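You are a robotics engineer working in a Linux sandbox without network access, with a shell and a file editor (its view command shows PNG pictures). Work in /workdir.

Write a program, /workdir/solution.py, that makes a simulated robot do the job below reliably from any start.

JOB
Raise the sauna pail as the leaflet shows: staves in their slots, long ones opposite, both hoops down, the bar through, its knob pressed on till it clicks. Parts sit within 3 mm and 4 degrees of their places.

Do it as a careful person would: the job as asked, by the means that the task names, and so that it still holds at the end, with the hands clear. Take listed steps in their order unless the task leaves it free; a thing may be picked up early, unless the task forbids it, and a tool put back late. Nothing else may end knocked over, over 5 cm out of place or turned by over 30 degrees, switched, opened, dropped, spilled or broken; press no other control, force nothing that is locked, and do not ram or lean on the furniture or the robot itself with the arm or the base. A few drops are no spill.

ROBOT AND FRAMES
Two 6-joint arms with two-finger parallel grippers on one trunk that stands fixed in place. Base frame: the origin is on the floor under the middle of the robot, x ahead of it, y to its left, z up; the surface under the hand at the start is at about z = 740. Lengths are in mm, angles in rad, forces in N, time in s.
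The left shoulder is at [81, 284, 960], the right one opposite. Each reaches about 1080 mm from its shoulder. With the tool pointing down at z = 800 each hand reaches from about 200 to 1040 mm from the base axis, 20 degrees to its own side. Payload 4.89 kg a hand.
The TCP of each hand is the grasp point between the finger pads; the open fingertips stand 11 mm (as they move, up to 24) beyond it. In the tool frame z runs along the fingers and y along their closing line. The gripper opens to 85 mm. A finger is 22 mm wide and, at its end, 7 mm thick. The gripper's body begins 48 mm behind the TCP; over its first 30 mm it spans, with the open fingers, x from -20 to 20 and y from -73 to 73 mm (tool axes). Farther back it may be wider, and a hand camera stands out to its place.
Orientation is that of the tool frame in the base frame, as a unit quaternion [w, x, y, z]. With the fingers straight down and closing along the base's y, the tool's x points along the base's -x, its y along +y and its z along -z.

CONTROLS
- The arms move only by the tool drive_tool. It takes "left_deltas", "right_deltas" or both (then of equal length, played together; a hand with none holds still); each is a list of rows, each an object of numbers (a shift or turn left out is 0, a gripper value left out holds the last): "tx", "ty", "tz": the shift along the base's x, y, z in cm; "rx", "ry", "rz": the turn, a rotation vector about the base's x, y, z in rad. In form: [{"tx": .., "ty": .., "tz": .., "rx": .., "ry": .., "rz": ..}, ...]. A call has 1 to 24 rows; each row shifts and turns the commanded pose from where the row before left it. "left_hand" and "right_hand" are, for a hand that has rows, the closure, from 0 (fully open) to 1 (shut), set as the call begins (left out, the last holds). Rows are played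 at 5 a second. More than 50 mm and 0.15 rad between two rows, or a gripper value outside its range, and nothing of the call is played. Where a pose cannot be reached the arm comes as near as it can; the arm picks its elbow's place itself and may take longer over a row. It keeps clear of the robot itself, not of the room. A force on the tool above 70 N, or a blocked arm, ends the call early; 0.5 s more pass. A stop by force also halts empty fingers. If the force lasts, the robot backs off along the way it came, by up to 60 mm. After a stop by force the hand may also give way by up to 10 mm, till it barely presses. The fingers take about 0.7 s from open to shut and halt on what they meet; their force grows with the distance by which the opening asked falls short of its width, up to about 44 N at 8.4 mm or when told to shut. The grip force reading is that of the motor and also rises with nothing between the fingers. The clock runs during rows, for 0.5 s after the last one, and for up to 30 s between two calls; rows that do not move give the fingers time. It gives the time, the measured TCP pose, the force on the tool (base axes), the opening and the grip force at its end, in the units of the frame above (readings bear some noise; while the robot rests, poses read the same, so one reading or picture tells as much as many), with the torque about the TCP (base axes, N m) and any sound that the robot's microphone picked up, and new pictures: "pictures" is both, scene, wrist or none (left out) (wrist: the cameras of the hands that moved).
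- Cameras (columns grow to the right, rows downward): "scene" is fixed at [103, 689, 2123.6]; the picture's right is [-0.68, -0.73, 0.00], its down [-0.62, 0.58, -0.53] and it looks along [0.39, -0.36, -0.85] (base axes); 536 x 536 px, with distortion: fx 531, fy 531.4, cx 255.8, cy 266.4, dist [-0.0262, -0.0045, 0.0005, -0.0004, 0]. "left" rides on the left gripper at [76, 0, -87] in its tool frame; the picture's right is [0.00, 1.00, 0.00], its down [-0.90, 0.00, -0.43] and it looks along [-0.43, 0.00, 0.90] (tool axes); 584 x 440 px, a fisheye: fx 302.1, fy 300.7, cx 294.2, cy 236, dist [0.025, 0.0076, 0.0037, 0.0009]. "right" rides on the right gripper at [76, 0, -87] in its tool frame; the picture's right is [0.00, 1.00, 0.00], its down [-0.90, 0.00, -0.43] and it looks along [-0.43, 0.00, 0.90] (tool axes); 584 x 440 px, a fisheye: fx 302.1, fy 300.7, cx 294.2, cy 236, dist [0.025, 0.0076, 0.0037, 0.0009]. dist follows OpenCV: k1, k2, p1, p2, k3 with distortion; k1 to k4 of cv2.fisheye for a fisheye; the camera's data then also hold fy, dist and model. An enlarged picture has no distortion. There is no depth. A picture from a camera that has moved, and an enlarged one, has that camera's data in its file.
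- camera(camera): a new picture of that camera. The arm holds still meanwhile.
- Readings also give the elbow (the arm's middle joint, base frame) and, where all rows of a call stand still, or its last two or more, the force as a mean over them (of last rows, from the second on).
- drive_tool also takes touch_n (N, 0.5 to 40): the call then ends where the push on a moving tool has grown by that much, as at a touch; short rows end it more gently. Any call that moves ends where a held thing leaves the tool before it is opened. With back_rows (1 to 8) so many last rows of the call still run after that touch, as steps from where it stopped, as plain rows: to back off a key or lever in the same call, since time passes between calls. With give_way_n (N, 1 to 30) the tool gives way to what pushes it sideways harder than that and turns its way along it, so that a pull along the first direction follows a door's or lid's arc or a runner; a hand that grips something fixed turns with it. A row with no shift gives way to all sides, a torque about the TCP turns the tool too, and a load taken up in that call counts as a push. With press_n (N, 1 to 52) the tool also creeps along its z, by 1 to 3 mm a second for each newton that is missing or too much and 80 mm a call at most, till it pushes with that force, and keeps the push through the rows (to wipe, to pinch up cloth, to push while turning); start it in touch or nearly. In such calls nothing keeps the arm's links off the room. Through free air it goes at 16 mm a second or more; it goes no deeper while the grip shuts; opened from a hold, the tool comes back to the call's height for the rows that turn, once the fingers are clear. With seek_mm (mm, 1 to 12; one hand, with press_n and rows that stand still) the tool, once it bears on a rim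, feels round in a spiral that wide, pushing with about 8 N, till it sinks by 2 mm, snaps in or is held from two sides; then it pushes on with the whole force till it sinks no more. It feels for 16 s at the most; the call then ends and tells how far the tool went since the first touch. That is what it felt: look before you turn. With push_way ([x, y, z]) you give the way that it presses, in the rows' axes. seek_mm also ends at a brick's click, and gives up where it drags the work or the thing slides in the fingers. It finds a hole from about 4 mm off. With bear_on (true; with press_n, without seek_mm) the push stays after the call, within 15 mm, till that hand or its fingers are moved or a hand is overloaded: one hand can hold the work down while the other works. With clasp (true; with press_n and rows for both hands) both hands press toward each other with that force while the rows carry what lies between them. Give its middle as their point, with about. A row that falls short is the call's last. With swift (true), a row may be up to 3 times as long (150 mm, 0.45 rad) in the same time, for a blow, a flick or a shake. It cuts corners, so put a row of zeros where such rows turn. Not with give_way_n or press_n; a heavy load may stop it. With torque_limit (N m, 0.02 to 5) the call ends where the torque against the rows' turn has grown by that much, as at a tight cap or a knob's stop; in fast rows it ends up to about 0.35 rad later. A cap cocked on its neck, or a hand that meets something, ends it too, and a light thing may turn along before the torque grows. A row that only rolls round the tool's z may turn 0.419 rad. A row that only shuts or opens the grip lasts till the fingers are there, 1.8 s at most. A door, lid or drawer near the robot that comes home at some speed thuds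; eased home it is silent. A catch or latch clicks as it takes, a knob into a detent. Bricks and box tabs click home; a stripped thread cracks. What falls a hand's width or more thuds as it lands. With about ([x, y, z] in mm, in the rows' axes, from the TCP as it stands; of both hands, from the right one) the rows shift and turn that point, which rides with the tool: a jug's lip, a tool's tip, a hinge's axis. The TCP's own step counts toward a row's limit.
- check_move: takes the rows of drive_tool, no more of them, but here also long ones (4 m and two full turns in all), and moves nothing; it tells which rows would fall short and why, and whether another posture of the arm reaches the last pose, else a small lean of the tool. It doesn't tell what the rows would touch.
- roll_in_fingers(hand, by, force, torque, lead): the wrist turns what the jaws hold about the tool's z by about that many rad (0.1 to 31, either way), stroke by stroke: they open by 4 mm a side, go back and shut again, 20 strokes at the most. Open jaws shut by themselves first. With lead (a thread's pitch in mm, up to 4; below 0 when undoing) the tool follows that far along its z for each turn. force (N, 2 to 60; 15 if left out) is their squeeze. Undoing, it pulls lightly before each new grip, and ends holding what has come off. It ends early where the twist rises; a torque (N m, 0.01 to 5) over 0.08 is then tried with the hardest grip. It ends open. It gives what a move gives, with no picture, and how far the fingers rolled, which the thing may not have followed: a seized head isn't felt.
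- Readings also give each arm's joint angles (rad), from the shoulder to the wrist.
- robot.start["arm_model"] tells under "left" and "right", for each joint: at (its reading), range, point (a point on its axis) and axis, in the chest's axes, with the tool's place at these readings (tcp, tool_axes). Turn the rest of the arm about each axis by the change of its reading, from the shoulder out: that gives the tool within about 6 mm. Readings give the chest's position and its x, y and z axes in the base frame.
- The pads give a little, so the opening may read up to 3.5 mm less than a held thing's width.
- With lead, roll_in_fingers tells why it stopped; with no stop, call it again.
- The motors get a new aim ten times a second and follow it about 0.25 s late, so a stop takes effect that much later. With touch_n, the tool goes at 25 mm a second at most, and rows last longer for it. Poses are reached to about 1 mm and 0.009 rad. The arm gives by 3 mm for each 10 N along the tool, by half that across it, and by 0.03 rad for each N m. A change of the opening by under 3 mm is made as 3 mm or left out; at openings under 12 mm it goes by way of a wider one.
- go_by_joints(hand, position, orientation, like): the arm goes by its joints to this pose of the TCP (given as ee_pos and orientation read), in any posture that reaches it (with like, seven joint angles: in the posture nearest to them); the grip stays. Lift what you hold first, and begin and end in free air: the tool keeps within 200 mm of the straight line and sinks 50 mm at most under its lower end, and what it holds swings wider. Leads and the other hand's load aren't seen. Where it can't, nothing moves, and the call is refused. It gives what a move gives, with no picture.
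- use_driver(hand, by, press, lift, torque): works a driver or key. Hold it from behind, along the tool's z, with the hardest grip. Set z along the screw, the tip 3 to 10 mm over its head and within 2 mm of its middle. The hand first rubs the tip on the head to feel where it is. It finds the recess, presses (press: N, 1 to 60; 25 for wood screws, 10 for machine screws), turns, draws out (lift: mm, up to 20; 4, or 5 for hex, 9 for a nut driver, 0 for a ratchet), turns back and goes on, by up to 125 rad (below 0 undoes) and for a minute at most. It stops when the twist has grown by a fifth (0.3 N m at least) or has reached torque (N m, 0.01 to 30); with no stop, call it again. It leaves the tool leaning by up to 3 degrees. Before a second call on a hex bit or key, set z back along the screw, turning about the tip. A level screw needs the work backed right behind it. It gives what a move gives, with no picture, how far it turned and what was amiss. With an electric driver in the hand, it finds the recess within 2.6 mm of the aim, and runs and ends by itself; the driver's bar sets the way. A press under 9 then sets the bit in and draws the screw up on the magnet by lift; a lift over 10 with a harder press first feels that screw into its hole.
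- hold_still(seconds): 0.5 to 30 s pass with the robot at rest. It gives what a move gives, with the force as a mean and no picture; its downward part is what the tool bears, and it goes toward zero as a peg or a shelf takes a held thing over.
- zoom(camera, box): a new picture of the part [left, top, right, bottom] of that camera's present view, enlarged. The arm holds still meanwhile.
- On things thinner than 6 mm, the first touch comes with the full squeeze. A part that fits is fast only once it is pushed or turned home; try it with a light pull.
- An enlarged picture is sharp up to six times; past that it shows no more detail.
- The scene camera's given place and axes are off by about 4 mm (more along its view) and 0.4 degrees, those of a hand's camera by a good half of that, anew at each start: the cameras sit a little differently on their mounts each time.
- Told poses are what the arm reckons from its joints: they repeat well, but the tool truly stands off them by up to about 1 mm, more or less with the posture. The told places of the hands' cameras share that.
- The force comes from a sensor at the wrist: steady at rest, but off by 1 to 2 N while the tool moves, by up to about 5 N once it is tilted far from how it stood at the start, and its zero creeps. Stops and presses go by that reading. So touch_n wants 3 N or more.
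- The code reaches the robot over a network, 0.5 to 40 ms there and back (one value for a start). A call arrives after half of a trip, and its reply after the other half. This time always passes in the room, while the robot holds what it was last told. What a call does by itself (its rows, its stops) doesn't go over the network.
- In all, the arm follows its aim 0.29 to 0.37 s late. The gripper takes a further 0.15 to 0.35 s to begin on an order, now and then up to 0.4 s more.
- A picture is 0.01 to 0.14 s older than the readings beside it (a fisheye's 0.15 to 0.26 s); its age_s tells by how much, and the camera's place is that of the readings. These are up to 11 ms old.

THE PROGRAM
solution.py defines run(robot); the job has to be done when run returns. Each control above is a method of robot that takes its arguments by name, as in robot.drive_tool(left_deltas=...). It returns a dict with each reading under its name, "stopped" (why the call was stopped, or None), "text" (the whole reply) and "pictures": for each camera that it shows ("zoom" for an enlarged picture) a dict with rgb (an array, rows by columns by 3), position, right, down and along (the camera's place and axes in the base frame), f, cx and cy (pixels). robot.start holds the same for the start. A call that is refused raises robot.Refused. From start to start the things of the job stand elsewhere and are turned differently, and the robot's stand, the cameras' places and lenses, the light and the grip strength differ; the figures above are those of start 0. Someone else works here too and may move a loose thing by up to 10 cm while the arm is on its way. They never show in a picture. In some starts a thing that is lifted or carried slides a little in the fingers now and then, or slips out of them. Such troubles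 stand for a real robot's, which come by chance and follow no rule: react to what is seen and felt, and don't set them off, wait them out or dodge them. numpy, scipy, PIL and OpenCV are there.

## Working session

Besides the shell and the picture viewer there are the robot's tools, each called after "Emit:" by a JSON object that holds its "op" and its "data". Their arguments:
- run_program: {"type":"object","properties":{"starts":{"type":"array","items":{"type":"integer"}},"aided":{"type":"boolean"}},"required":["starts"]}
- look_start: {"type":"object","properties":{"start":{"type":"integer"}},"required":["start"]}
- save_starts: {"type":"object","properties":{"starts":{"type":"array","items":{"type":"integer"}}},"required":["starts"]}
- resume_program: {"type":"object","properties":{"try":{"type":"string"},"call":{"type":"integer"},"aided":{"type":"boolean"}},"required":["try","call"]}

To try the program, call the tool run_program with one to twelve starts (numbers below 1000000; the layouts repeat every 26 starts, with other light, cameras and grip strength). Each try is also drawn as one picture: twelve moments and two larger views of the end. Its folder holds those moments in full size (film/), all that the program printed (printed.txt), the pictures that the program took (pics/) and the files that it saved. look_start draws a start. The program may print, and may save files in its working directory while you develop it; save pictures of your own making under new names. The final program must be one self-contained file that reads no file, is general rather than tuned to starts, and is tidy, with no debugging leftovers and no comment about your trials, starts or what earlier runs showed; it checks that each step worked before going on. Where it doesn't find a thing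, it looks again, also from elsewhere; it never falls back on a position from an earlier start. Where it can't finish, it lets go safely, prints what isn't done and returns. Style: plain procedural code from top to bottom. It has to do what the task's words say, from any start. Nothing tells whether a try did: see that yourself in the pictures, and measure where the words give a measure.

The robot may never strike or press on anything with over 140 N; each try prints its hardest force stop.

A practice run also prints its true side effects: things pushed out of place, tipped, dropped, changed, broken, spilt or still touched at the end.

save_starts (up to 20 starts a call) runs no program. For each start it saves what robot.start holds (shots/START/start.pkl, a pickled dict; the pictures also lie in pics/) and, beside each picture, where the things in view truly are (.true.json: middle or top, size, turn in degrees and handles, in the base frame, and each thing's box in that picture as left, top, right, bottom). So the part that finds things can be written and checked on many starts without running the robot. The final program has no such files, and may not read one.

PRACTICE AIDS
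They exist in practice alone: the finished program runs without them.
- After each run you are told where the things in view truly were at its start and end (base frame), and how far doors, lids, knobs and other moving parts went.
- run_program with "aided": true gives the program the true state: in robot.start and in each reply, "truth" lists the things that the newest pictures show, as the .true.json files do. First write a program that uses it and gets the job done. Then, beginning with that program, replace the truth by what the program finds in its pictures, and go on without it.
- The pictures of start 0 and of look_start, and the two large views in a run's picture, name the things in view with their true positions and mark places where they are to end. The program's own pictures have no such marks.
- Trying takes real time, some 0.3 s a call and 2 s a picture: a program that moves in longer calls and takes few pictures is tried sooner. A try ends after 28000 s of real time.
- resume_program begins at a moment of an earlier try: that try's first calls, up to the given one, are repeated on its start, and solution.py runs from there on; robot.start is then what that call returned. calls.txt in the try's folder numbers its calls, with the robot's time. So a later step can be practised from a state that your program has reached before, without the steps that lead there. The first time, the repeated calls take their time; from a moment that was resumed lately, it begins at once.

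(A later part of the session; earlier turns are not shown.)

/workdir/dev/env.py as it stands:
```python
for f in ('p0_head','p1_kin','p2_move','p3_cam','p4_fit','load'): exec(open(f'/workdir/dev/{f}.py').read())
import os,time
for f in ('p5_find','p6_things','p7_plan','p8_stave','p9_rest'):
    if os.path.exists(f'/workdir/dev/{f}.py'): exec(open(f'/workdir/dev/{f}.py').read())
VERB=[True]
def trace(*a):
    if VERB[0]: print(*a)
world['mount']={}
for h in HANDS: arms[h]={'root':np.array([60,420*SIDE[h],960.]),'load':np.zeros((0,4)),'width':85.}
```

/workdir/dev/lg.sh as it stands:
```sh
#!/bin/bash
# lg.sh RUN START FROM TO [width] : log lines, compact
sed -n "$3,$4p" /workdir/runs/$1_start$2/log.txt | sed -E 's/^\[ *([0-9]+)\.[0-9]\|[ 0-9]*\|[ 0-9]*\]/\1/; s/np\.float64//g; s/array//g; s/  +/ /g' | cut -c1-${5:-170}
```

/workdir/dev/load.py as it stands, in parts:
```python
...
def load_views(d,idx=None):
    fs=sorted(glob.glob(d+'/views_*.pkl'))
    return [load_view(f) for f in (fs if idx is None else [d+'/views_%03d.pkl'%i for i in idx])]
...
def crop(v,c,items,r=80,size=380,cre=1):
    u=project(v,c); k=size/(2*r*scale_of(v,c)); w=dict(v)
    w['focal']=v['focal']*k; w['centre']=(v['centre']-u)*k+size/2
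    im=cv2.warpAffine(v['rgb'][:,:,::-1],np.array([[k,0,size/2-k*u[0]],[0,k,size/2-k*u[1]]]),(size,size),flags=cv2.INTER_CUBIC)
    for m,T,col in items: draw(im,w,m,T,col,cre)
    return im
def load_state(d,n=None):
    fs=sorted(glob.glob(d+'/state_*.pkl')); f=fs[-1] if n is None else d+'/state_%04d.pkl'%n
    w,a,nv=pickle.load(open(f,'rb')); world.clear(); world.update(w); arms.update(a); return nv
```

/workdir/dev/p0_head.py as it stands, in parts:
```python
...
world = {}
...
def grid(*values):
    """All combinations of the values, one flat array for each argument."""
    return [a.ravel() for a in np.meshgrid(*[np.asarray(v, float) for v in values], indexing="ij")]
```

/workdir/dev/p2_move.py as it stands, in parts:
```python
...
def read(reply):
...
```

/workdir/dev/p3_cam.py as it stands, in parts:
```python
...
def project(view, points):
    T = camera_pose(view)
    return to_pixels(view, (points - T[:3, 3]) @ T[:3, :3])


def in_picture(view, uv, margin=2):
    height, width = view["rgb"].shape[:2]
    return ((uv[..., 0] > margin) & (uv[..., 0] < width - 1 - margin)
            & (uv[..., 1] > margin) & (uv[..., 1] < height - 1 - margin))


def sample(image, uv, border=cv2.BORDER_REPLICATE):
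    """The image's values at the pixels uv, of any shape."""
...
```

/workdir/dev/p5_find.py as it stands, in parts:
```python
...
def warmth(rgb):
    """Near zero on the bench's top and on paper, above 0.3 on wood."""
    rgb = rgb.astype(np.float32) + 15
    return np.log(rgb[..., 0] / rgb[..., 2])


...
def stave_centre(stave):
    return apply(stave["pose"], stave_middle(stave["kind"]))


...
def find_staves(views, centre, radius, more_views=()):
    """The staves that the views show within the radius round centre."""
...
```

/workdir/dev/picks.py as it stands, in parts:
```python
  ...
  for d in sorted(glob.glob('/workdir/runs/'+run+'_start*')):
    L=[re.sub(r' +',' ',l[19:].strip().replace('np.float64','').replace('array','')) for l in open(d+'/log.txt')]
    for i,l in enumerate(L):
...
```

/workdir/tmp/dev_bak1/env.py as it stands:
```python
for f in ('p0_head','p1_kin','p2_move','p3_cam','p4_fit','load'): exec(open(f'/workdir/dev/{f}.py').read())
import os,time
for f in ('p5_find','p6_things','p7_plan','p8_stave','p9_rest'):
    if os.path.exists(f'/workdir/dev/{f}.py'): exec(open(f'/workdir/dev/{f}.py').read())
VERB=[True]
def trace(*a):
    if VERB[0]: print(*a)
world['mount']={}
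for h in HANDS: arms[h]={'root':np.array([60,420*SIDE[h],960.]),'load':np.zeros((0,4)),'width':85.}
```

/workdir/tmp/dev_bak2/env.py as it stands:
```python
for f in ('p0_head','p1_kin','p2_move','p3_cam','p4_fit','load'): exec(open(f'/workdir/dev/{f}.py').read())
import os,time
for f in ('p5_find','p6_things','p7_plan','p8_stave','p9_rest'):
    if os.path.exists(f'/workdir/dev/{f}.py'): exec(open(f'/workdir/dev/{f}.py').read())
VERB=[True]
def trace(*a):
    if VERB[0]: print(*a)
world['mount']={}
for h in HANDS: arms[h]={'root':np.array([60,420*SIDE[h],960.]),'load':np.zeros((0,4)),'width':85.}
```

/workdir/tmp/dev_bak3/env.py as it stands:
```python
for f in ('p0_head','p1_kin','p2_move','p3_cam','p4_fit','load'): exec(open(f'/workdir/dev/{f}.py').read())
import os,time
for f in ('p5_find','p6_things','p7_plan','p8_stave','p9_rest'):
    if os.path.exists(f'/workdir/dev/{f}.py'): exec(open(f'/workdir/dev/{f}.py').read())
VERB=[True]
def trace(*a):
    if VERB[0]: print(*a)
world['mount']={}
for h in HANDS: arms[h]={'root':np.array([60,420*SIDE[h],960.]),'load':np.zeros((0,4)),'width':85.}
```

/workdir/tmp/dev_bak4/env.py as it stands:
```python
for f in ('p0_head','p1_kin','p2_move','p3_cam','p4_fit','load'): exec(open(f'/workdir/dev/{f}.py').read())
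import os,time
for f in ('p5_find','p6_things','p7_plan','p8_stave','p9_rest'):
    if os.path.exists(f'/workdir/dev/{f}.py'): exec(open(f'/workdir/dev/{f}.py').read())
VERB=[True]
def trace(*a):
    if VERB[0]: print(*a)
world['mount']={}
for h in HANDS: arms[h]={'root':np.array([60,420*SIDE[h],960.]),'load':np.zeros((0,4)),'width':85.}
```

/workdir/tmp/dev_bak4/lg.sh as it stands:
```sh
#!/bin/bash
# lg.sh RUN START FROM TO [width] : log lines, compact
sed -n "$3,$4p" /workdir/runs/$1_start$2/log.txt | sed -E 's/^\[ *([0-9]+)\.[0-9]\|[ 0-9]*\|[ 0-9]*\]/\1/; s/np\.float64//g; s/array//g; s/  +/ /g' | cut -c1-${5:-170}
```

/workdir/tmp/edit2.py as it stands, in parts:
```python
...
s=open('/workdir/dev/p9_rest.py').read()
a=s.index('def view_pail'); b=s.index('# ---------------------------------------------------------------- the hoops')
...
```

View /workdir/tmp/a.png

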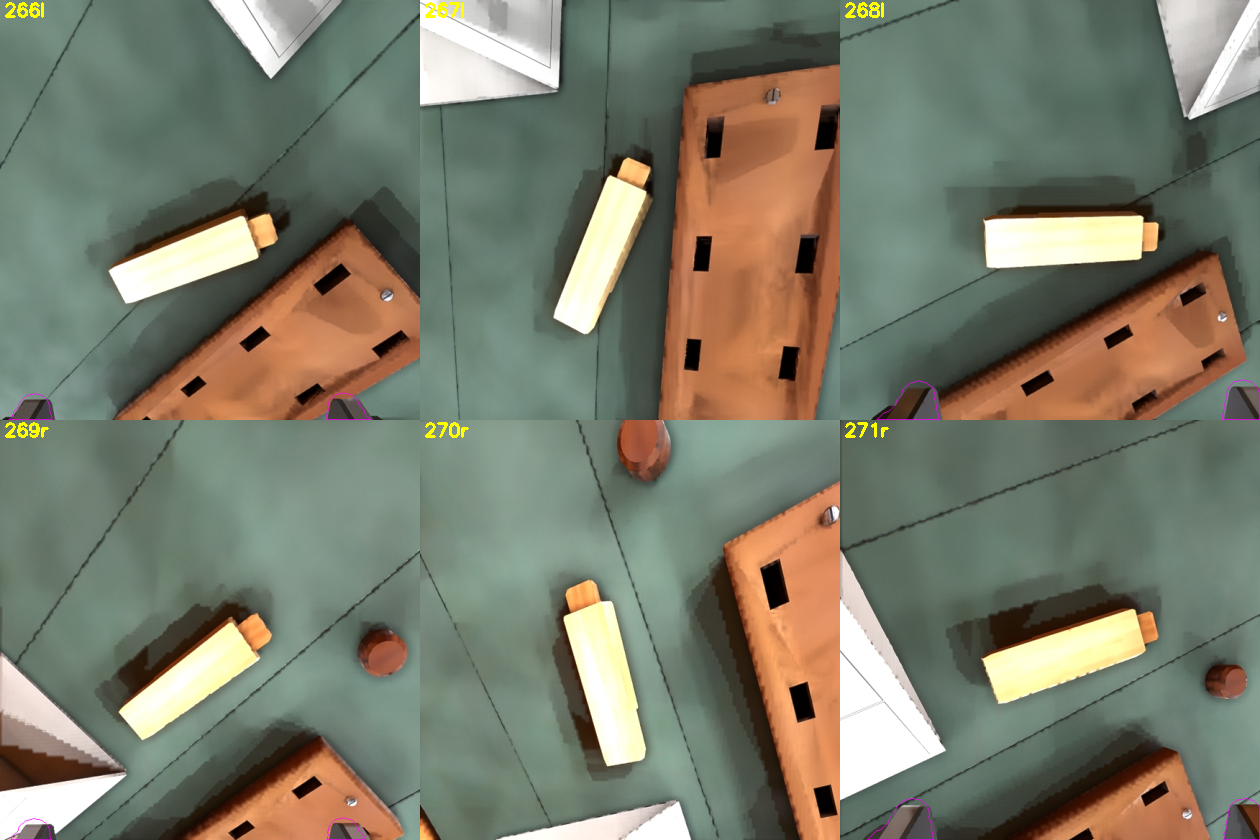

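```bash
cd /workdir; sed -n 1,388p dev/p5_find.py
```

```text
# ---------------------------------------------------------------- models of the parts
def solid(pieces, spacing):
    """A body of convex pieces, each given by its corners: its planes and points along its edges."""
    planes = [np.unique(ConvexHull(corners).equations.round(4), axis=0) for corners in pieces]
    edges = []
    for corners, faces in zip(pieces, planes):
        on = np.abs(corners @ faces[:, :3].T + faces[:, 3]) < 0.05
        for a, b in itertools.combinations(range(len(faces)), 2):
            ends = corners[on[:, a] & on[:, b]]
            if len(ends) == 2:
                points, tangents = outline(ends, spacing, closed=False)
                share = length(ends[1] - ends[0]) / len(points) / spacing
                edges += [(p, t, faces[[a, b], :3], share) for p, t in zip(points, tangents)]
    points, tangents, normals, shares = map(np.array, zip(*edges))
    beside = points[:, None] + 0.3 * normals - 0.05 * unit(normals[:, ::-1] - normals)
    buried = np.any([(beside @ faces[:, :3].T + faces[:, 3] < 0.01).all(2).any(1) for faces in planes], 0)
    return {"planes": planes, "corners": np.concatenate(pieces), "points": points[~buried],
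            "tangents": tangents[~buried], "normals": normals[~buried], "shares": shares[~buried]}


def stave_section(radius, z):
    """Corners of a stave's cross-section where its outer face has this radius."""
    outer = [(radius - SLOT_RADIUS, 0, z)]
    outer += [(0.9813 * radius - SLOT_RADIUS, side * (0.1953 * radius - 0.27), z) for side in (-1, 1)]
    return outer + [(-7, side * 14.77, z) for side in (-1, 1)]


def stave_model(top, spacing):
    tenon = [(a * x, b * y, z) for x, y, z in ((4, 9.75, 0), (4, 9.75, 2.5 - TENON), (2.5, 8.25, -TENON))
             for a in (-1, 1) for b in (-1, 1)]
    lower = stave_section(91, 0) + stave_section(91, STEP)
    upper = stave_section(88, STEP) + stave_section(88, top - 8)[:3] + stave_section(83, top)
    model = solid([np.array(piece, float) for piece in (tenon, lower, upper)], spacing)
    model["shares"] *= np.where(np.abs(model["tangents"][:, 2]) < 0.9, 2, 1) * np.where(model["points"][:, 2] < 0, 1.5, 1)
    return model


def joined(parts):
    """One model of several, each given with its pose."""
    whole = {"planes": [faces @ invert(T) for model, T in parts for faces in model["planes"]],
             "shares": np.concatenate([model["shares"] for model, _ in parts])}
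    for key in ("corners", "points"):
        whole[key] = np.concatenate([apply(T, model[key]) for model, T in parts])
    for key in ("tangents", "normals"):
        whole[key] = np.concatenate([model[key] @ T[:3, :3].T for model, T in parts])
    return whole


def depth_in(model, T, points):
    """How deep points lie inside the model at pose T; negative outside."""
    local = apply(invert(T), points)
    return np.max([-(local @ faces[:, :3].T + faces[:, 3]).max(-1) for faces in model["planes"]], 0)


def blocked(model, points, ways, margin=0.0):
    """Which rays, from points along ways in the model's frame, come within the margin of it."""
    hit = np.zeros(len(points), bool)
    for faces in model["planes"]:
        rate = ways @ faces[:, :3].T + 1e-9
        t = (margin - points @ faces[:, :3].T - faces[:, 3]) / rate
        hit |= np.where(rate < 0, t, 0).max(1) < np.where(rate > 0, t, np.inf).min(1)
    return hit


def visible_edges(model, T, eye, creases=0.0):
    """Points, tangents and weights of the edges seen from eye, and which are on the outline.

    The tangents run so that the body lies towards the normals that edge_hits gives.
    """
    sight = unit(apply(invert(T), eye) - model["points"])
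    facing = (model["normals"] * sight[:, None]).sum(2)
    rim = facing.min(1) <= 0
    sharp = (facing.min(1) > 0.2) & ((model["normals"][:, 0] * model["normals"][:, 1]).sum(1) < 0.9)
    k = np.flatnonzero((facing.max(1) > 0) & (rim | (sharp & (creases > 0))))
    outward = unit(model["normals"][k].sum(1))
    clear = ~blocked(model, model["points"][k] + 0.3 * outward, sight[k])
    k, outward = k[clear], outward[clear]
    tangents = model["tangents"][k]
    across = np.cross(sight[k], tangents)
    tangents = tangents * np.sign((across * outward).sum(1))[:, None]
    weights = model["shares"][k] * length(across) * np.where(rim[k], 1, creases)
    return apply(T, model["points"][k]), tangents @ T[:3, :3].T, weights, rim[k]


def fit_model(model, T, views, reaches, sign=1, spread=(6, 6, 6, 0.1, 0.1, 0.15), covers=()):
    """Moves a model onto the edges in the views. Gives its pose and the share of its outline found.

    Edges are sought within each of the reaches in turn; covers are models with poses that may hide them.
    """
    pivot = pose_of(model.get("pivot", (model["corners"].min(0) + model["corners"].max(0)) / 2))
    for reach in reaches:
        hits, unseen = [], 0.0
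        for view in views:
            eye, scale = camera_pose(view)[:3, 3], scale_of(view, (T @ pivot)[:3, 3])
            points, tangents, weights, rim = visible_edges(model, T, eye, 0.5 * (reach < 2))
            uv = project(view, points)
            shown = in_sight(view, points, uv, 5)
            for cover, pose in covers:
                shown &= ~blocked(cover, apply(invert(pose), points), (eye - points) @ pose[:3, :3], 1.0)
            unseen += weights[rim & ~shown].sum()
            if shown.sum() > 5:
                found, normal, firm = edge_hits(view, points[shown], tangents[shown], reach * scale + 1, sign * rim[shown])
                local = apply(invert(T @ pivot), points[shown])
                hits.append((view, local, found, normal, scale, weights[shown], firm, rim[shown]))
        if not hits:
            return T, 0.0

        def misses(x):
            moved = T @ pivot @ nudge(x)
            return np.concatenate([((project(view, apply(moved, local)) - found) * normal).sum(1) / scale
                                   for view, local, found, normal, scale, *_ in hits])

        weights, firm, rim = (np.concatenate([hit[k] for hit in hits]) for k in (5, 6, 7))
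        x = solve(misses, weights * firm / reach, np.zeros(6), np.array(spread, float), 0.8 * reach)
        miss, T = misses(x), T @ pivot @ nudge(x) @ invert(pivot)
    met = weights * firm / (1 + miss ** 2)
    missed = (weights - met) * np.where(rim, 1, 0.15)
    return T, met.sum() / (met.sum() + missed.sum() + 0.3 * unseen)


def showing(views, points, most=5):
    """The views that show most of these points, and from nearest."""
    shares = [in_picture(view, project(view, points), 5).mean() for view in views]
    order = sorted(range(len(views)), key=lambda k: length(camera_pose(views[k])[:3, 3] - points.mean(0)) / 400 - shares[k])
    return [views[k] for k in order if shares[k] > 0.5][:most]


STAVES = {kind: stave_model(top, 5.0) for kind, top in TOP.items()}
ROUGH_STAVES = {kind: stave_model(top, 9.0) for kind, top in TOP.items()}
FLIPS = ((1, 1, 1), (-1, -1, 1), (1, -1, -1), (-1, 1, -1))


def stave_middle(kind):
    return np.array([0, 0, (TOP[kind] - TENON) / 2])


# ---------------------------------------------------------------- finding staves
PLAN_LEVEL, PLAN_STEP, PLAN_TURNS = TABLE + 15, 1.25, 48


def warmth(rgb):
    """Near zero on the bench's top and on paper, above 0.3 on wood."""
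    rgb = rgb.astype(np.float32) + 15
    return np.log(rgb[..., 0] / rgb[..., 2])


def plan_view(view, centre, radius):
    """The view laid flat on the bench, with the strength of its edges in 16 directions."""
    low = np.round(centre[:2]) - 5 * (radius // 5)
    points = level_grid(low, low + 10 * (radius // 5), PLAN_LEVEL, PLAN_STEP)
    uv = project(view, points)
    seen = in_sight(view, points, uv)
    blur = max(0.5, 0.45 * PLAN_STEP * scale_of(view, centre))
    rgb = sample(cv2.GaussianBlur(view["rgb"], (0, 0), blur), uv)
    shades = np.dstack([np.log(rgb[..., 0].astype(np.float32) + 15), 0.6 * warmth(rgb)])
    slopes = [cv2.Sobel(shades, -1, dx, 1 - dx) * seen[..., None] for dx in (0, 1)]
    plan = {"view": view, "eye": camera_pose(view)[:3, 3], "low": low, "seen": seen, "rgb": rgb, "slopes": slopes}
    edges = [cv2.dilate(edge_strength(plan, k * np.pi / 8), np.ones((3, 3))) for k in range(16)]
    plan["edges"] = (100 * np.where(seen, edges, 0.45)).astype(np.uint8)
    return plan


def edge_strength(plan, angle):
    """From 0 to 1 where the plan gets lighter or warmer in this direction."""
    c, s = float(np.cos(angle)), float(np.sin(angle))
    dx, dy = plan["slopes"]
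    rise = cv2.addWeighted(dx, c, dy, s, 0) - 0.8 * np.abs(cv2.addWeighted(dy, c, dx, -s, 0))
    return np.sqrt(np.clip(np.maximum(rise[..., 0], rise[..., 1]) - 0.08, 0, 1))


def plan_spots(plan, points):
    """Row and column of the plan at which points appear."""
    eye = plan["eye"]
    flat = eye[:2] + (points[..., :2] - eye[:2]) * ((eye[2] - PLAN_LEVEL) / (eye[2] - points[..., 2:]))
    return (flat - plan["low"]) / PLAN_STEP


def cells(spots, size):
    index = np.clip(np.rint(spots).astype(int), 0, size - 1)
    return index[..., 0], index[..., 1]


def strip_maps(plan):
    """For each direction, how much the plan looks like a strip of light wood that runs this way.

    Each map is turned so that its strips run down the rows, and has a quarter of the rows.
    """
    size = len(plan["seen"])
    wood = np.clip((warmth(plan["rgb"]) - 0.1) / 0.15, 0, 1) * np.clip(plan["rgb"][..., 0] / np.float32(170), 0.6, 1)
    maps = []
    for angle in np.arange(PLAN_TURNS) * np.pi / PLAN_TURNS:
        layers = np.dstack([edge_strength(plan, angle + np.pi / 2), edge_strength(plan, angle - np.pi / 2), wood])
        turn = cv2.getRotationMatrix2D(2 * ((size - 1) / 2,), -np.degrees(angle), 1)
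        layers = cv2.dilate(cv2.warpAffine(layers, turn, (size, size)), np.ones((1, 2)))
        layers = cv2.blur(cv2.resize(layers, (size, size // 4), interpolation=cv2.INTER_AREA), (1, 13))
        maps.append(np.max([np.minimum(np.roll(layers[..., 0], half, 1), np.roll(layers[..., 1], -half, 1))
                            * cv2.blur(layers[..., 2], (2 * half - 5, 1)) * (1 if half > 11 else 0.8)
                            for half in range(5, 18)], 0))
    return np.array(maps, np.float16)


def strip_score(plan, middles, ways):
    """The strip maps' values for axes through middles along ways; NaN where the plan doesn't show them."""
    size = len(plan["seen"])
    spots = plan_spots(plan, middles)
    way = plan_spots(plan, middles + ways) - spots
    k = np.rint(np.arctan2(way[..., 1], way[..., 0]) * PLAN_TURNS / np.pi).astype(int) % PLAN_TURNS
    c, s, d = np.cos(k * np.pi / PLAN_TURNS), np.sin(k * np.pi / PLAN_TURNS), spots - (size - 1) / 2
    rows, columns = cells(np.stack([c * d[..., 0] + s * d[..., 1], c * d[..., 1] - s * d[..., 0]], -1) + (size - 1) / 2, size)
    return np.where(plan["seen"][cells(spots, size)], plan["strips"][k, rows // 4, columns].astype(float), np.nan)


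def strip_axes(plans):
    """Axes in space, as merit, point and direction, along which the plans agree on a strip of wood."""
    found = []
    height, slope = grid(np.arange(TABLE + 7, TABLE + 62, 3), np.tan(np.radians(np.arange(-32, 33, 4))))
    possible = height - 30 * np.abs(slope) > TABLE + 6
    height, slope = height[possible], slope[possible]
    for plan in plans:
        middle, peaks = (len(plan["seen"]) - 1) / 2, []
        strips = np.array([cv2.blur(layer.astype(np.float32), (3, 3)) for layer in plan["strips"]])
        nearby = np.array([cv2.dilate(layer, np.ones((9, 7))) for layer in strips])
        for k, row, column in zip(*np.nonzero((strips == nearby) & (strips > 0.25))):
            R = rotation(EZ * k * np.pi / PLAN_TURNS)
            spot = R[:2, :2] @ [4 * row + 1.5 - middle, column - middle] + middle
            peaks.append((strips[k, row, column], np.append(plan["low"] + PLAN_STEP * spot, PLAN_LEVEL), R[:, 0]))
        for _, spot, way in distinct_axes(peaks, 0.94, 80):
            ray = (spot - plan["eye"]) / (PLAN_LEVEL - plan["eye"][2])
            middles = plan["eye"] + (height - plan["eye"][2])[:, None] * ray
            ways = unit(way + slope[:, None] * ray)
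            trio = middles + np.array([-15, 0, 15])[:, None, None] * ways
            scores = np.array([strip_score(other, trio, ways).mean(0) for other in plans])
            count = np.isfinite(scores).sum(0)
            merit = np.nansum(scores, 0) / (count + 0.3) * (count > 1) - 0.001 * (height - TABLE) - 0.1 * np.abs(slope)
            best = merit.argmax()
            found.append((merit[best], middles[best], ways[best]))
    return distinct_axes([axis for axis in found if axis[0] > 0.22], 0.99, 90)


def distinct_axes(axes, alike, most):
    """The best of the axes (merit, point, direction), leaving out those that repeat a better one."""
    kept = []
    for merit, point, way in sorted(axes, key=lambda axis: -axis[0]):
        if kept:
            points, ways = (np.array([axis[k] for axis in kept]) for k in (1, 2))
            along = ((point - points) * ways).sum(1)
            aside = length(point - points - along[:, None] * ways)
            if ((np.abs(ways @ way) > alike) & (np.abs(along) < 50) & (aside < 6)).any():
                continue
        kept.append((merit, point, way))
        if len(kept) == most:
            break
    return kept


def outline_score(model, T, shifts, plans):
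    """Mean strength of the plans' edges under the model's outline, for each shift of its pose T."""
    total, weight = 0.0, 0.0
    for plan in plans:
        points, tangents, weights, _ = visible_edges(model, T, plan["eye"])
        way = plan_spots(plan, points + tangents) - plan_spots(plan, points)
        k = np.rint(np.arctan2(-way[:, 0], way[:, 1]) * 8 / np.pi).astype(int) % 16
        spots = plan_spots(plan, points + shifts[:, None])
        total, weight = total + plan["edges"][(k, *cells(spots, len(plan["seen"])))] @ weights, weight + weights.sum()
    return total / weight / 100


def lying_guesses(middle, attitudes, plans):
    """For each kind, the best pose of a stave that lies through middle in one of the attitudes, with its score."""
    way = attitudes[0][:, 2]
    shifts = np.arange(-80, 81, 2.0)[:, None] * way

    def scored(kind, R):
        T = pose_of(middle - R @ stave_middle(kind), R)
        scores = outline_score(ROUGH_STAVES[kind], T, shifts, plans)
        return scores.max(), kind, pose_of(shifts[scores.argmax()]) @ T

    R = max((scored("short", R) for R in attitudes), key=lambda guess: guess[0])[2][:3, :3]
    return [max((scored(kind, R @ np.diag(signs)) for signs in FLIPS), key=lambda guess: guess[0]) for kind in TOP]


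def standing_guesses(plans):
    """Poses of staves that stand on end, with their scores."""
    size = len(plans[0]["seen"]) * PLAN_STEP
    feet = level_grid(plans[0]["low"], plans[0]["low"] + size, 0, 3.0).reshape(-1, 3)
    feet = feet[length((feet - world["base"][:3, 3])[:, :2]) > BASE_RADIUS + 10]
    woods = [np.where(plan["seen"], warmth(plan["rgb"]) > 0.2, 0.6) for plan in plans]
    for z in TABLE + np.array([115, 95, 75, 55, 35]):
        spots = [cells(plan_spots(plan, feet + z * EZ), len(wood)) for plan, wood in zip(plans, woods)]
        feet = feet[np.mean([wood[spot] for wood, spot in zip(woods, spots)], 0) > 0.8]
    guesses = []
    for turn, up, lift in itertools.product(np.arange(12) * np.pi / 12, (1, -1), (0, 7) if len(feet) else ()):
        R = rotation(EZ * turn) @ np.diag([1, up, up])
        for part in np.array_split(feet, len(feet) // 150 + 1):
            middle = part.mean(0)
            T = pose_of(middle + (TABLE + lift + (TENON + TOP["short"]) / 2) * EZ - R @ stave_middle("short"), R)
            scores = outline_score(ROUGH_STAVES["short"], T, part - middle, plans)
            guesses.append((scores.max(), "short", pose_of(part[scores.argmax()] - middle) @ T))
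    return sorted((guess for guess in guesses if guess[0] > 0.55), key=lambda guess: -guess[0])[:12]


def stave_core(stave):
    """Points spread over the stave's middle plane."""
    return apply(stave["pose"], np.stack(grid([-1.5], [-11, 0, 11], np.arange(5, TOP[stave["kind"]] - 4, 7)), -1))


def stave_centre(stave):
    return apply(stave["pose"], stave_middle(stave["kind"]))


def clash(a, b):
    """Whether two staves would take up the same room."""
    return (length(stave_centre(a) - stave_centre(b)) < 190
            and (depth_in(STAVES[a["kind"]], a["pose"], stave_core(b)) > -1).sum() > 3)


def fitted_stave(kind, T, views, known):
    """The stave that the views show near the pose T, with a grade from 0 to 1."""
    views = showing(views, apply(T, STAVES[kind]["corners"]))
    covers = [(STAVES[other["kind"]], other["pose"]) for other in known if length(stave_centre(other) - T[:3, 3]) < 260]
    T, grade = fit_model(ROUGH_STAVES[kind], T, views[:4], (4, 2.5), covers=covers)
    if grade > 0.4:
        T, grade = max((fit_model(STAVES[kind], T @ np.diag(signs + (1,)), views, (2.2, 1.5), covers=covers)
                        for signs in FLIPS[:2]), key=lambda fit: fit[1])
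    stave = {"kind": kind, "pose": T}
    core = stave_core(stave)
    spots = [(view, project(view, core)) for view in views]
    colours = np.concatenate([sample(view["rgb"], uv)[in_sight(view, core, uv)] for view, uv in spots] + [np.zeros((1, 3))])
    wooden = np.clip(5 * (warmth(colours) > 0.15).mean() - 3.6, 0, 1) * np.clip(np.percentile(colours[:, 0], 80) / 60 - 1.3, 0, 1)
    stave["grade"] = grade * wooden * (len(views) > 1) * has_room(stave)
    return stave


def has_room(stave):
    """Whether a stave can be there: on the bench and not inside anything fixed."""
    core = stave_core(stave)
    standing = [part for slot, kind in world["placed"].items() for part in stave_boxes(standing_stave(slot, kind))]
    inside = box_gaps(np.hstack([core, np.zeros((len(core), 1))]), world["fixed"] + world["easel"] + standing, 1.0) < -1
    on_bench = cv2.pointPolygonTest(world["bench"], tuple(map(float, core.mean(0)[:2])), False) >= 0
    return on_bench and inside.mean() < 0.15 and TABLE - 3 < core[:, 2].min() < TABLE + 60


def as_long(stave):
    """Poses of a long stave of which only as much shows as of this short one."""
    middle = pose_of(stave_middle("short"))
    return [stave["pose"] @ middle @ np.diag(signs + (1,)) @ invert(middle) @ shift(z=z)
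            for signs in FLIPS[::3] for z in (0, TOP["short"] - TOP["long"]) if stave["kind"] == "short"]


def find_staves(views, centre, radius, more_views=()):
    """The staves that the views show within the radius round centre."""
    plans = [plan_view(view, centre, radius + 55) for view in views]
    for plan in plans:
        plan["strips"] = strip_maps(plan)
    staves, doubtful = [], []

    def best_fit(guesses):
        least = max(0.55, max(guess[0] for guess in guesses) - 0.12)
        fits = [fitted_stave(kind, T, [*views, *more_views], []) for score, kind, T in guesses
                if score >= least and has_room({"kind": kind, "pose": shift(z=3) @ T})]
        return max(fits + [{"grade": 0}], key=lambda fit: fit["grade"])

    def weigh(guesses):
        stave = best_fit(guesses)
        if 0.35 < stave["grade"] < 0.85:
            again = lying_guesses(stave_centre(stave), [stave["pose"][:3, :3]], plans)
            stave = max(stave, best_fit(again), key=lambda fit: fit["grade"])
        (staves if stave["grade"] > 0.75 and not any(clash(other, stave) for other in staves) else doubtful).append(stave)

    def taken(point, way):
        return any(depth_in(STAVES[other["kind"]], other["pose"], point) > -10
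                   and abs(way @ other["pose"][:3, 2]) > 0.85 for other in staves)

    for guess in standing_guesses(plans):
        if not taken(apply(guess[2], stave_middle("short")), EZ):
            weigh([guess])
    rolls = rotation(np.radians([0, -22, 22, -50, 50, -75, 75, 90])[:, None] * EZ)
    for _, point, way in strip_axes(plans):
        if not taken(point, way):
            weigh(lying_guesses(point, axes_from(way, np.cross(EZ, way)) @ rolls, plans))
    for stave in sorted(doubtful, key=lambda fit: -fit["grade"]):
        if stave["grade"] > 0.35 and not any(clash(other, stave) for other in staves):
            guesses = [(stave["kind"], stave["pose"])] + [("long", T) for T in as_long(stave) if has_room({"kind": "long", "pose": T})]
            stave = max((fitted_stave(kind, T, [*views, *more_views], staves) for kind, T in guesses),
                        key=lambda fit: fit["grade"] + 0.07 * (fit["kind"] == "long"))
            if stave["grade"] > 0.5 and not any(clash(other, stave) for other in staves):
                staves.append(stave)
    return staves
```

```bash
cd /workdir; cat > tmp/t49.py <<'E'
exec(open('/workdir/dev/env.py').read())
d='/workdir/runs/020_start49'
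import glob
print([f[-8:-4] for f in sorted(glob.glob(d+'/state_*'))])
load_state(d)
for idx,c in (((266,267,268),[938,153,755]),((269,270,271),[980,-481,755])):
    V=load_views(d,idx); c=np.array(c,float)
    for v in V:
        uv=project(v,c+np.stack(grid([-8,0,8],[-8,0,8],[0]),-1)); col=sample(v['rgb'],uv); print(col.mean(0), np.sort(warmth(col)))
    print([(s['kind'],stave_centre(s),s['grade']) for s in find_staves(V,c,125.)])
E
python3 tmp/t49.py
```

```text
['0062', '0116', '0171', '0209', '0276', '0314', '0373', '0410', '0459', '0496', '0545', '0583', '0632', '0672', '0753', '0975']
[254.78 254.56 226.22] [0.05 0.06 0.07 0.11 0.12 0.12 0.13 0.14 0.21]
[254.67 254.78 217.22] [0.08 0.09 0.11 0.15 0.16 0.16 0.17 0.19 0.25]
[255.   254.67 212.22] [0.09 0.1  0.12 0.16 0.18 0.2  0.2  0.21 0.32]
[]
[255.   255.   227.56] [0.02 0.02 0.07 0.1  0.11 0.11 0.17 0.18 0.21]
[254.89 254.89 241.44] [-0.    0.    0.01  0.02  0.03  0.04  0.1   0.11  0.16]
[254.78 254.67 191.67] [0.17 0.18 0.2  0.26 0.28 0.3  0.34 0.35 0.35]
[]
```

```bash
cd /workdir; grep -n -E "pick|TROUBLE|TEXT|=== slot|travel|park|drag" runs/020_start43/log.txt | sed -E 's/\|[ 0-9]*\|[ 0-9]*\]//; s/np\.float64//g; s/array//g; s/  +/ /g' | cut -c1-150 | sed -n 1,62p
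```

```text
36:[ 70.5 === slot 4 long calls 61
38:[ 106.7 pick left short [698.68 119.93 749.72] 0.8 ((58.0), ([12., 0.]), (5.0)) 55.0
42:[ 122.7 park left [750.41 183.06 793.54]
45:[ 137.7 pick left long [881.03 392.25 755.83] 0.5 ((78.0), ([0., 0.]), (9.0)) 55.0
48:[ 152.5 TEXT ['heard: thud', 'stopped in row 3 (left hand): the held thing left the tool; the commanded pose is now the measured one'] {}
49:[ 152.5 TROUBLE the part didn't stay in the fingers
53:[ 180.2 pick right long [ 766.25 -537.42 747.02] 0.4 ((68.0), ([0., 0.]), (6.1)) 55.0
63:[ 223.8 === slot 12 long calls 144
65:[ 230.1 pick right short [ 651.54 -209.95 756.97] 1.0 ((48.0), ([0., 0.]), (-6.0)) 32.0
68:[ 242.8 park right [ 768.63 -270.48 808.56]
71:[ 258.0 pick left long [884.12 388.25 754.88] 0.5 ((78.0), ([0., 0.]), (9.0)) 55.0
81:[ 305.8 === slot 3 short calls 198
83:[ 314.1 pick right short [866.88 -89.06 747.47] 0.8 ((48.0), ([0., 0.]), (5.0)) 55.0
96:[ 363.9 === slot 2 short calls 236
98:[ 370.7 pick left short [751.8 170.38 769.77] 0.6 ((48.0), ([0., 0.]), (6.1)) 55.0
111:[ 423.8 === slot 1 short calls 275
113:[ 430.7 pick right short [ 765.06 -272.72 778.52] 0.5 ((48.0), ([0., 0.]), (0.0)) 32.0
123:[ 476.0 === slot 13 short calls 311
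125:[ 482.7 pick left short [530.42 335.38 747.46] 0.5 ((48.0), ([0., 0.]), (5.0)) 55.0
142:[ 536.8 === slot 14 short calls 354
144:[ 546.7 pick left short [ 505.85 -221.55 747.12] 1.3 ((28.0), ([0., 0.]), (6.1)) 55.0
147:[ 561.1 TEXT ['heard: thud', 'stopped in row 3 (left hand): the held thing left the tool; the commanded pose is now the measured one'] {}
148:[ 561.1 TROUBLE the part didn't stay in the fingers
151:[ 582.5 pick left short [ 471.48 -232.14 748.8 ] 1.3 ((48.0), ([0., 0.]), (3.5)) 55.0
162:[ 632.6 === slot 15 short calls 416
164:[ 639.8 pick right short [ 662.3 -507.44 747.45] 0.4 ((48.0), ([0., 0.]), (5.0)) 55.0
175:[ 689.8 === slot 0 short calls 453
177:[ 698.2 pick right short [ 876.74 -399.82 747.58] 0.6 ((48.0), ([0., 0.]), (6.1)) 55.0
181:[ 715.2 TEXT ['stopped in row 10 (right hand): the held thing left the tool; the commanded pose is now the measured one'] {'swift': True, 'left_ha
182:[ 715.2 travel cut short left [667.15 284.78 961.86] 468
183:[ 715.2 TROUBLE the arms found no way
185:[ 725.8 pick right short [ 877.88 -397.38 747.78] 0.6 ((48.0), ([0., 0.]), (6.1)) 55.0
197:[ 779.2 === slot 5 short calls 509
199:[ 786.3 pick left short [839.79 442.93 747.07] 0.6 ((48.0), ([0., 0.]), (5.0)) 55.0
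205:[ 833.9 TEXT ['heard: thud', 'stopped in row 20 (right hand): the held thing left the tool; the commanded pose is now the measured one'] {'swift':
206:[ 833.9 travel cut short right [670.51 39.05 999.15] 537
207:[ 833.9 TROUBLE the arms found no way
210:[ 857.1 pick left short [962.03 449.35 747.47] 1.5 ((48.0), ([12., 0.]), (1.5)) 55.0
220:[ 902.7 === slot 6 short calls 582
222:[ 909.6 pick right short [ 612.84 -429.19 747.45] 0.9 ((28.0), ([0., 0.]), (5.0)) 55.0
234:[ 972.6 === slot 7 short calls 623
236:[ 979.0 pick left short [692.91 362.97 746.72] 0.6 ((48.0), ([0., 0.]), (5.0)) 55.0
239:[ 989.5 TROUBLE the part didn't stay in the fingers
242:[1010.3 pick left short [720.59 456. 746.57] 1.0 ((48.0), ([0., 0.]), (3.5)) 55.0
261:[1069.2 === slot 11 short calls 691
263:[1076.2 pick right short [ 704.58 -392.77 747.81] 3.1 ((8.0), ([0., 0.]), (5.0)) 46.0
274:[1121.8 === slot 10 short calls 727
276:[1130.1 pick left short [911.65 225.84 747.96] 2.2 ((58.0), ([0., 0.]), (6.1)) 46.0
304:[1224.3 === slot 9 short calls 795
306:[1236.3 drag left [865.2 275.9 782.17] [ 0. 0. -1.] [30. 0. 0.] -1.5
308:[1247.5 dragged [894.4 276.7 777.6] [-3.8 1.8 7.7]
310:[1256.8 pick left short [894.5 277.86 747.15] 0.6 ((48.0), ([0., 0.]), (6.1)) 55.0
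321:[1305.5 === slot 8 short calls 843
328:[1331.8 TROUBLE no short stave was found that can be taken
335:[1417.2 TROUBLE no short stave was found that can be taken
342:[1478.3 TROUBLE no short stave was found that can be taken
355:[1619.2 TROUBLE no short stave was found that can be taken
362:[1677.8 TROUBLE no short stave was found that can be taken
369:[1768.7 TROUBLE no short stave was found that can be taken
382:[1878.0 TROUBLE no short stave was found that can be taken
389:[1966.6 TROUBLE no short stave was found that can be taken
396:[2026.4 TROUBLE no short stave was found that can be taken
```

```bash
cd /workdir; cat > tmp/t43.py <<'E'
exec(open('/workdir/dev/env.py').read())
d='/workdir/runs/020_start43'
load_state(d)
print(world['bench'].reshape(-1,2).round().tolist())
c=np.array([463,-17,747.])
ims=[]
for i in range(239,317):
    v=load_views(d,[i])[0]
    u=project(v,c)
    if in_picture(v,u) and len(ims)<8:
        print(i,u); ims.append(crop(v,c,[],110,300))
while len(ims)<8: ims.append(0*ims[0])
cv2.imwrite('tmp/a.png',np.vstack([np.hstack(ims[:4]),np.hstack(ims[4:])]))
E
python3 tmp/t43.py
```

```text
[[1180.0, 563.0], [1178.0, 595.0], [1126.0, 597.0], [464.0, 597.0], [462.0, 303.0], [460.0, -123.0], [460.0, -201.0], [462.0, -595.0], [464.0, -697.0], [1138.0, -697.0], [1176.0, -639.0], [1178.0, -577.0], [1180.0, 235.0]]
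239 [395.7  503.54]
241 [304.07 536.05]
243 [309.5  533.93]
258 [496.88 474.08]
262 [287.57 555.66]
263 [292.19 559.83]
265 [208.07 527.71]
267 [244.11 514.12]
```

View /workdir/tmp/a.png

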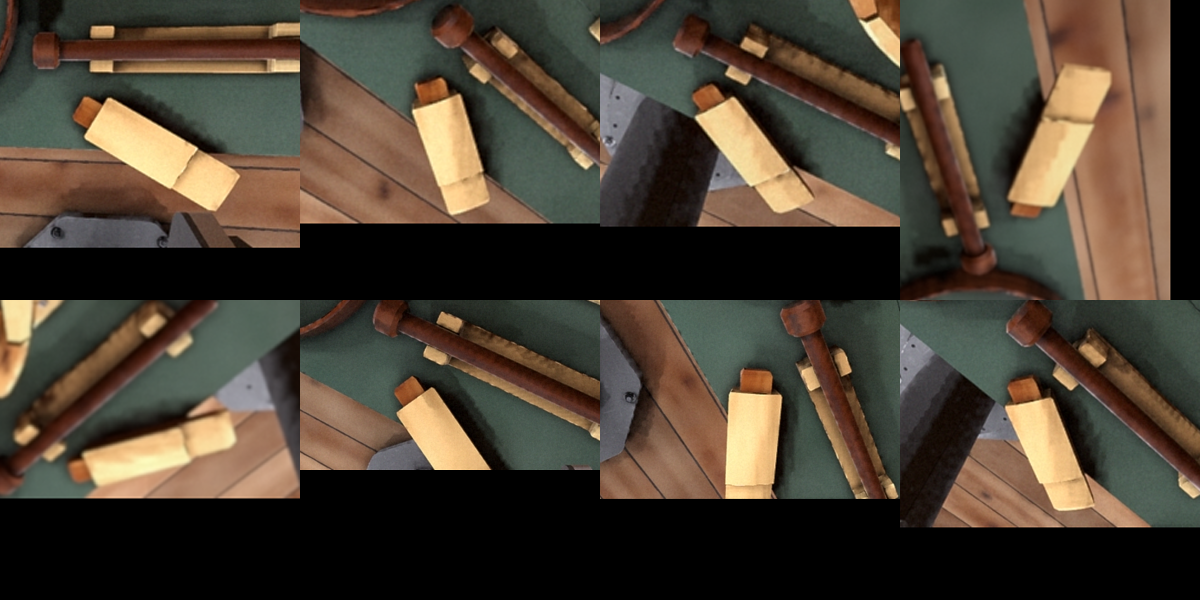

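```bash
cd /workdir; dev/lg.sh 020 43 201 209 220; grep -h -B1 -A3 "left the tool" runs/020_start4[1-9]/log.txt runs/020_start39/log.txt | sed -E 's/\|[ 0-9]*\|[ 0-9]*\]//; s/np\.float64//g; s/array//g; s/  +/ /g; s/; the commanded pose.*//' | cut -c1-130 | grep -v TROUBLE | head -60
```

```text
797 shut 33.9 [-0.7 0.6 0.1]
800 meet left [ 640.41 -280.57 913.74] [ 0.51 -0.5 -0.7 ] [-0.05 0.78 -0.63] grasp [ -1.5 1.69 105. ] [ 0. -0.14 -0.99] 11.0
819 held left right views 160 short 0.8 [-0.43 -0.57 0.46] [0.01 1.47 0.54] w 33.9 [0.83 0.46 0.55 0.47]
824 taken 10.5 [1.7 3.2 2.7] [-0.1 -0.8 0.7]
833 TEXT ['heard: thud', 'stopped in row 20 (right hand): the held thing left the tool; the commanded pose is now the measured one'] {'swift': True}
833 travel cut short right [670.51 39.05 999.15] 537
833 TROUBLE the arms found no way
847 look left [660.9 41.6] views 162 left 6 []
857 look left [962.13 449.23] views 165 left 6 [('s', 962.0, 449.0, 747.0, 0.82)]
[ 149.7 shut 34.5 [-0.5 0. 0.6]
[ 152.5 TEXT ['heard: thud', 'stopped in row 3 (left hand): the held thing left the tool
[ 163.3 look left [883.1 387.9] views 45 left 16 [('s', 865.0, 278.0, 747.0, 0.77), ('s', 912.0, 226.0, 746.0, 0.85), ('s', 962.0,
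[ 172.2 look left [881.03 392.25] views 48 left 16 [('s', 865.0, 277.0, 747.0, 0.76), ('s', 962.0, 450.0, 747.0, 0.88), ('s', 912.
--
[ 558.3 shut 33.9 [-0.5 -0.1 0.7]
[ 561.1 TEXT ['heard: thud', 'stopped in row 3 (left hand): the held thing left the tool
[ 573.4 look right [ 488.8 -231.2] views 119 left 10 [('s', 613.0, -430.0, 746.0, 0.77), ('s', 471.0, -232.0, 747.0, 0.69)]
[ 582.5 look right [ 505.85 -221.55] views 122 left 10 [('s', 613.0, -429.0, 747.0, 0.78), ('s', 471.0, -232.0, 749.0, 0.67)]
--
[ 712.4 meet right [640.41 179.43 913.74] [-0.02 0.56 -0.83] [-0.18 -0.83 -0.53] grasp [ -1.5 1.69 105. ] [ 0. -0.14 -0.99] 11.0
[ 715.2 TEXT ['stopped in row 10 (right hand): the held thing left the tool
[ 715.2 travel cut short left [667.15 284.78 961.86] 468
[ 725.8 look right [ 876.9 -399.9] views 146 left 8 [('s', 878.0, -397.0, 748.0, 0.74), ('s', 704.0, -393.0, 748.0, 0.72)]
--
[ 824.1 taken 10.5 [1.7 3.2 2.7] [-0.1 -0.8 0.7]
[ 833.9 TEXT ['heard: thud', 'stopped in row 20 (right hand): the held thing left the tool
[ 833.9 travel cut short right [670.51 39.05 999.15] 537
[ 847.0 look left [660.9 41.6] views 162 left 6 []
--
[ 442.1 meet right [ 640.42 -230.43 913.73] [-0.18 0.6 -0.78] [ 0.2 -0.75 -0.63] grasp [ -1.5 0. 104. ] [ 0. 0. -1.] 11.0
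[ 444.6 TEXT ['stopped in row 9 (right hand): the held thing left the tool
[ 454.5 look right [ 715.7 -208.2] views 98 left 11 [('s', 896.0, -235.0, 746.0, 0.77), ('s', 757.0, -168.0, 769.0, 0.78)]
[ 454.5 pick right short [ 757.16 -168.46 768.95] 0.6 ((48.0), ([0., 0.]), (5.0)) 55.0
--
[1337.8 bring knob right 1.1 [ 710.22 -116.69 930.22] [-0. 0.71 -0.7 ] [-0. 0.56 1.61 2.16 0.78 -1.57]
[1339.8 TEXT ['stopped in row 7 (right hand): the held thing left the tool
[1343.0 === knob calls 903
[1399.0 easel 0.65 [204. -6. -23.73] 0.0
--
[ 719.3 shut 32.4 [-0.9 -0.1 -0.8]
[ 721.7 TEXT ['stopped in row 3 (right hand): the held thing left the tool
[ 732.5 look right [ 878.4 -376.3] views 145 left 7 [('s', 867.0, -370.0, 747.0, 0.83), ('s', 913.0, -443.0, 748.0, 0.65)]
[ 741.2 look right [ 872.99 -365.28] views 148 left 7 [('s', 867.0, -370.0, 746.0, 0.85), ('s', 914.0, -443.0, 747.0, 0.62)]
--
[ 837.0 taken 10.3 [ 1.4 -2.2 -0.8] [-2.3 1.3 -0.5]
[ 846.9 TEXT ['heard: thud', 'stopped in row 18 (left hand): the held thing left the tool
[ 846.9 travel cut short left [642.27 -80.64 999.5 ] 532
[ 858.4 look left [643.5 3.8] views 164 left 6 [('s', 689.0, 17.0, 747.0, 0.82)]
--
[ 357.1 shut 34.4 [-0.2 0.2 -0.3]
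[ 358.3 TEXT ['stopped in row 3 (left hand): the held thing left the tool
[ 369.9 look left [820.7 120.1] views 79 left 11 [('s', 818.0, 118.0, 769.0, 0.87), ('s', 938.0, 154.0, 747.0, 0.55)]
[ 378.9 look left [819.51 119.57] views 82 left 10 [('s', 818.0, 118.0, 769.0, 0.86)]
--
[ 518.0 shut 34.4 [-0.2 0.6 -0.3]
[ 519.5 TEXT ['stopped in row 3 (right hand): the held thing left the tool
[ 530.5 look right [ 788.6 -601.8] views 109 left 9 [('s', 784.0, -601.0, 747.0, 0.85), ('s', 641.0, -637.0, 747.0, 0.87), ('s', 6
[ 539.7 look right [ 788.38 -604.01] views 112 left 9 [('s', 642.0, -637.0, 747.0, 0.87), ('s', 784.0, -601.0, 747.0, 0.85), ('s',
--
[ 927.8 shut 33.7 [-0.1 0.9 0. ]
[ 929.0 TEXT ['stopped in row 3 (left hand): the held thing left the tool
[ 939.7 look left [942.4 412.6] views 185 left 3 [('s', 941.0, 413.0, 748.0, 0.81)]
[ 947.1 look left [943.02 413.55] views 188 left 3 [('s', 942.0, 413.0, 749.0, 0.82)]
--
[1311.1 shut 25.9 [ 2.2 -1.3 -0.5]
[1313.8 TEXT ['stopped in row 3 (right hand): the held thing left the tool
[1316.7 === knob calls 901
[1321.8 thing knob 0.0 None [0.]
```

```bash
cd /workdir; ls runs/020_start44 | grep -v -E "views_|state_"; ls runs/020_start44/film | head -20; N=$(grep -n "TROUBLE" runs/020_start44/log.txt | tail -1 | cut -d: -f1); dev/lg.sh 020 44 $((N-8)) $((N+14)) 200; grep -c snap runs/020_*/log.txt
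```

```text
calls.txt
film
film.png
log.txt
pics
printed.txt
solution.py
00_0s.png
01_36s.png
02_126s.png
03_181s.png
04_260s.png
05_357s.png
06_549s.png
07_756s.png
08_931s.png
09_1090s.png
10_1345s.png
11_1547s.png
1316 ear 1 0.77 [-0.11 -0.32 -0.41]
1316 === knob calls 885
1324 thing knob 0.95 (([ 699.43, -446.79, 741.16]), ([-0. , -0.01, 1. ])) [0.95 0.79 0.65 0.64]
1324 pick right knob [ 699.43 -446.86 751.16] 1.5 (([-0.14, 0.7 , -0.7 ]), ([-0.14, 0.69, 0.71])) 48.0
1329 check view 264 0.97 [ 0.36 -0.73 0.03]
1335 shut 25.8 [ 0.2 -0.7 -1.8]
1337 bring knob right 1.1 [ 710.22 -116.69 930.22] [-0. 0.71 -0.7 ] [-0. 0.56 1.61 2.16 0.78 -1.57]
1339 TEXT ['stopped in row 7 (right hand): the held thing left the tool; the commanded pose is now the measured one'] {'swift': True, 'left_hand': 0.0}
1339 TROUBLE the arms found no way
1343 === knob calls 903
1399 easel 0.65 [204. -6. -23.73] 0.0
1399 survey 0 views 265 []
1399 thing knob 0.82 (([ 614.46, -166.78, 751.93]), ([ 0.99, -0.1 , 0.04])) [0.82 0.76 0.74 0.68]
1408 thing knob 0.91 (([ 615.22, -166.7 , 752.25]), ([ 0.99, -0.1 , 0.04])) [0.91 0.84 0.77 0.75]
1408 pick right knob [ 625.16 -167.71 752.65] 2.3 (([-0.46, 0.05, -0.88]), ([ 0.88, -0.09, -0.47])) 48.0
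1415 check view 322 0.95 [-0.51 0.53 0.05]
1421 shut 25.5 [-0.5 -0.1 -0.9]
1423 bring knob right 0.7 [ 709.99 -111.61 933.36] [ 0.01 0.5 -0.87] [ 0.08 0.54 1.53 2.12 1.05 -1.47]
1427 held right right views 323 knob 0.87 [-0.29 -0.12 -0.36] [-1.18 1.07 0. ] w 25.5 [0.9 0.76]
1435 bar views 325 0.72 head [ 0. 89.21 152.43] tip [ -0.14 -98.79 152.27]
1435 ear 1 0.77 [ 0.29 -0.62 -0.21]
1441 trim [-0.46 0.18 0.33] [-0.2 0.3 -0.1]
1442 fingers left [ 0.39 0.14 -0.73] [ 0.6 0.7 -0.4]
runs/020_start38/log.txt:1
runs/020_start39/log.txt:0
runs/020_start40/log.txt:1
runs/020_start41/log.txt:1
runs/020_start42/log.txt:1
runs/020_start43/log.txt:0
runs/020_start44/log.txt:1
runs/020_start45/log.txt:1
runs/020_start46/log.txt:1
runs/020_start47/log.txt:1
runs/020_start48/log.txt:1
runs/020_start49/log.txt:0
```

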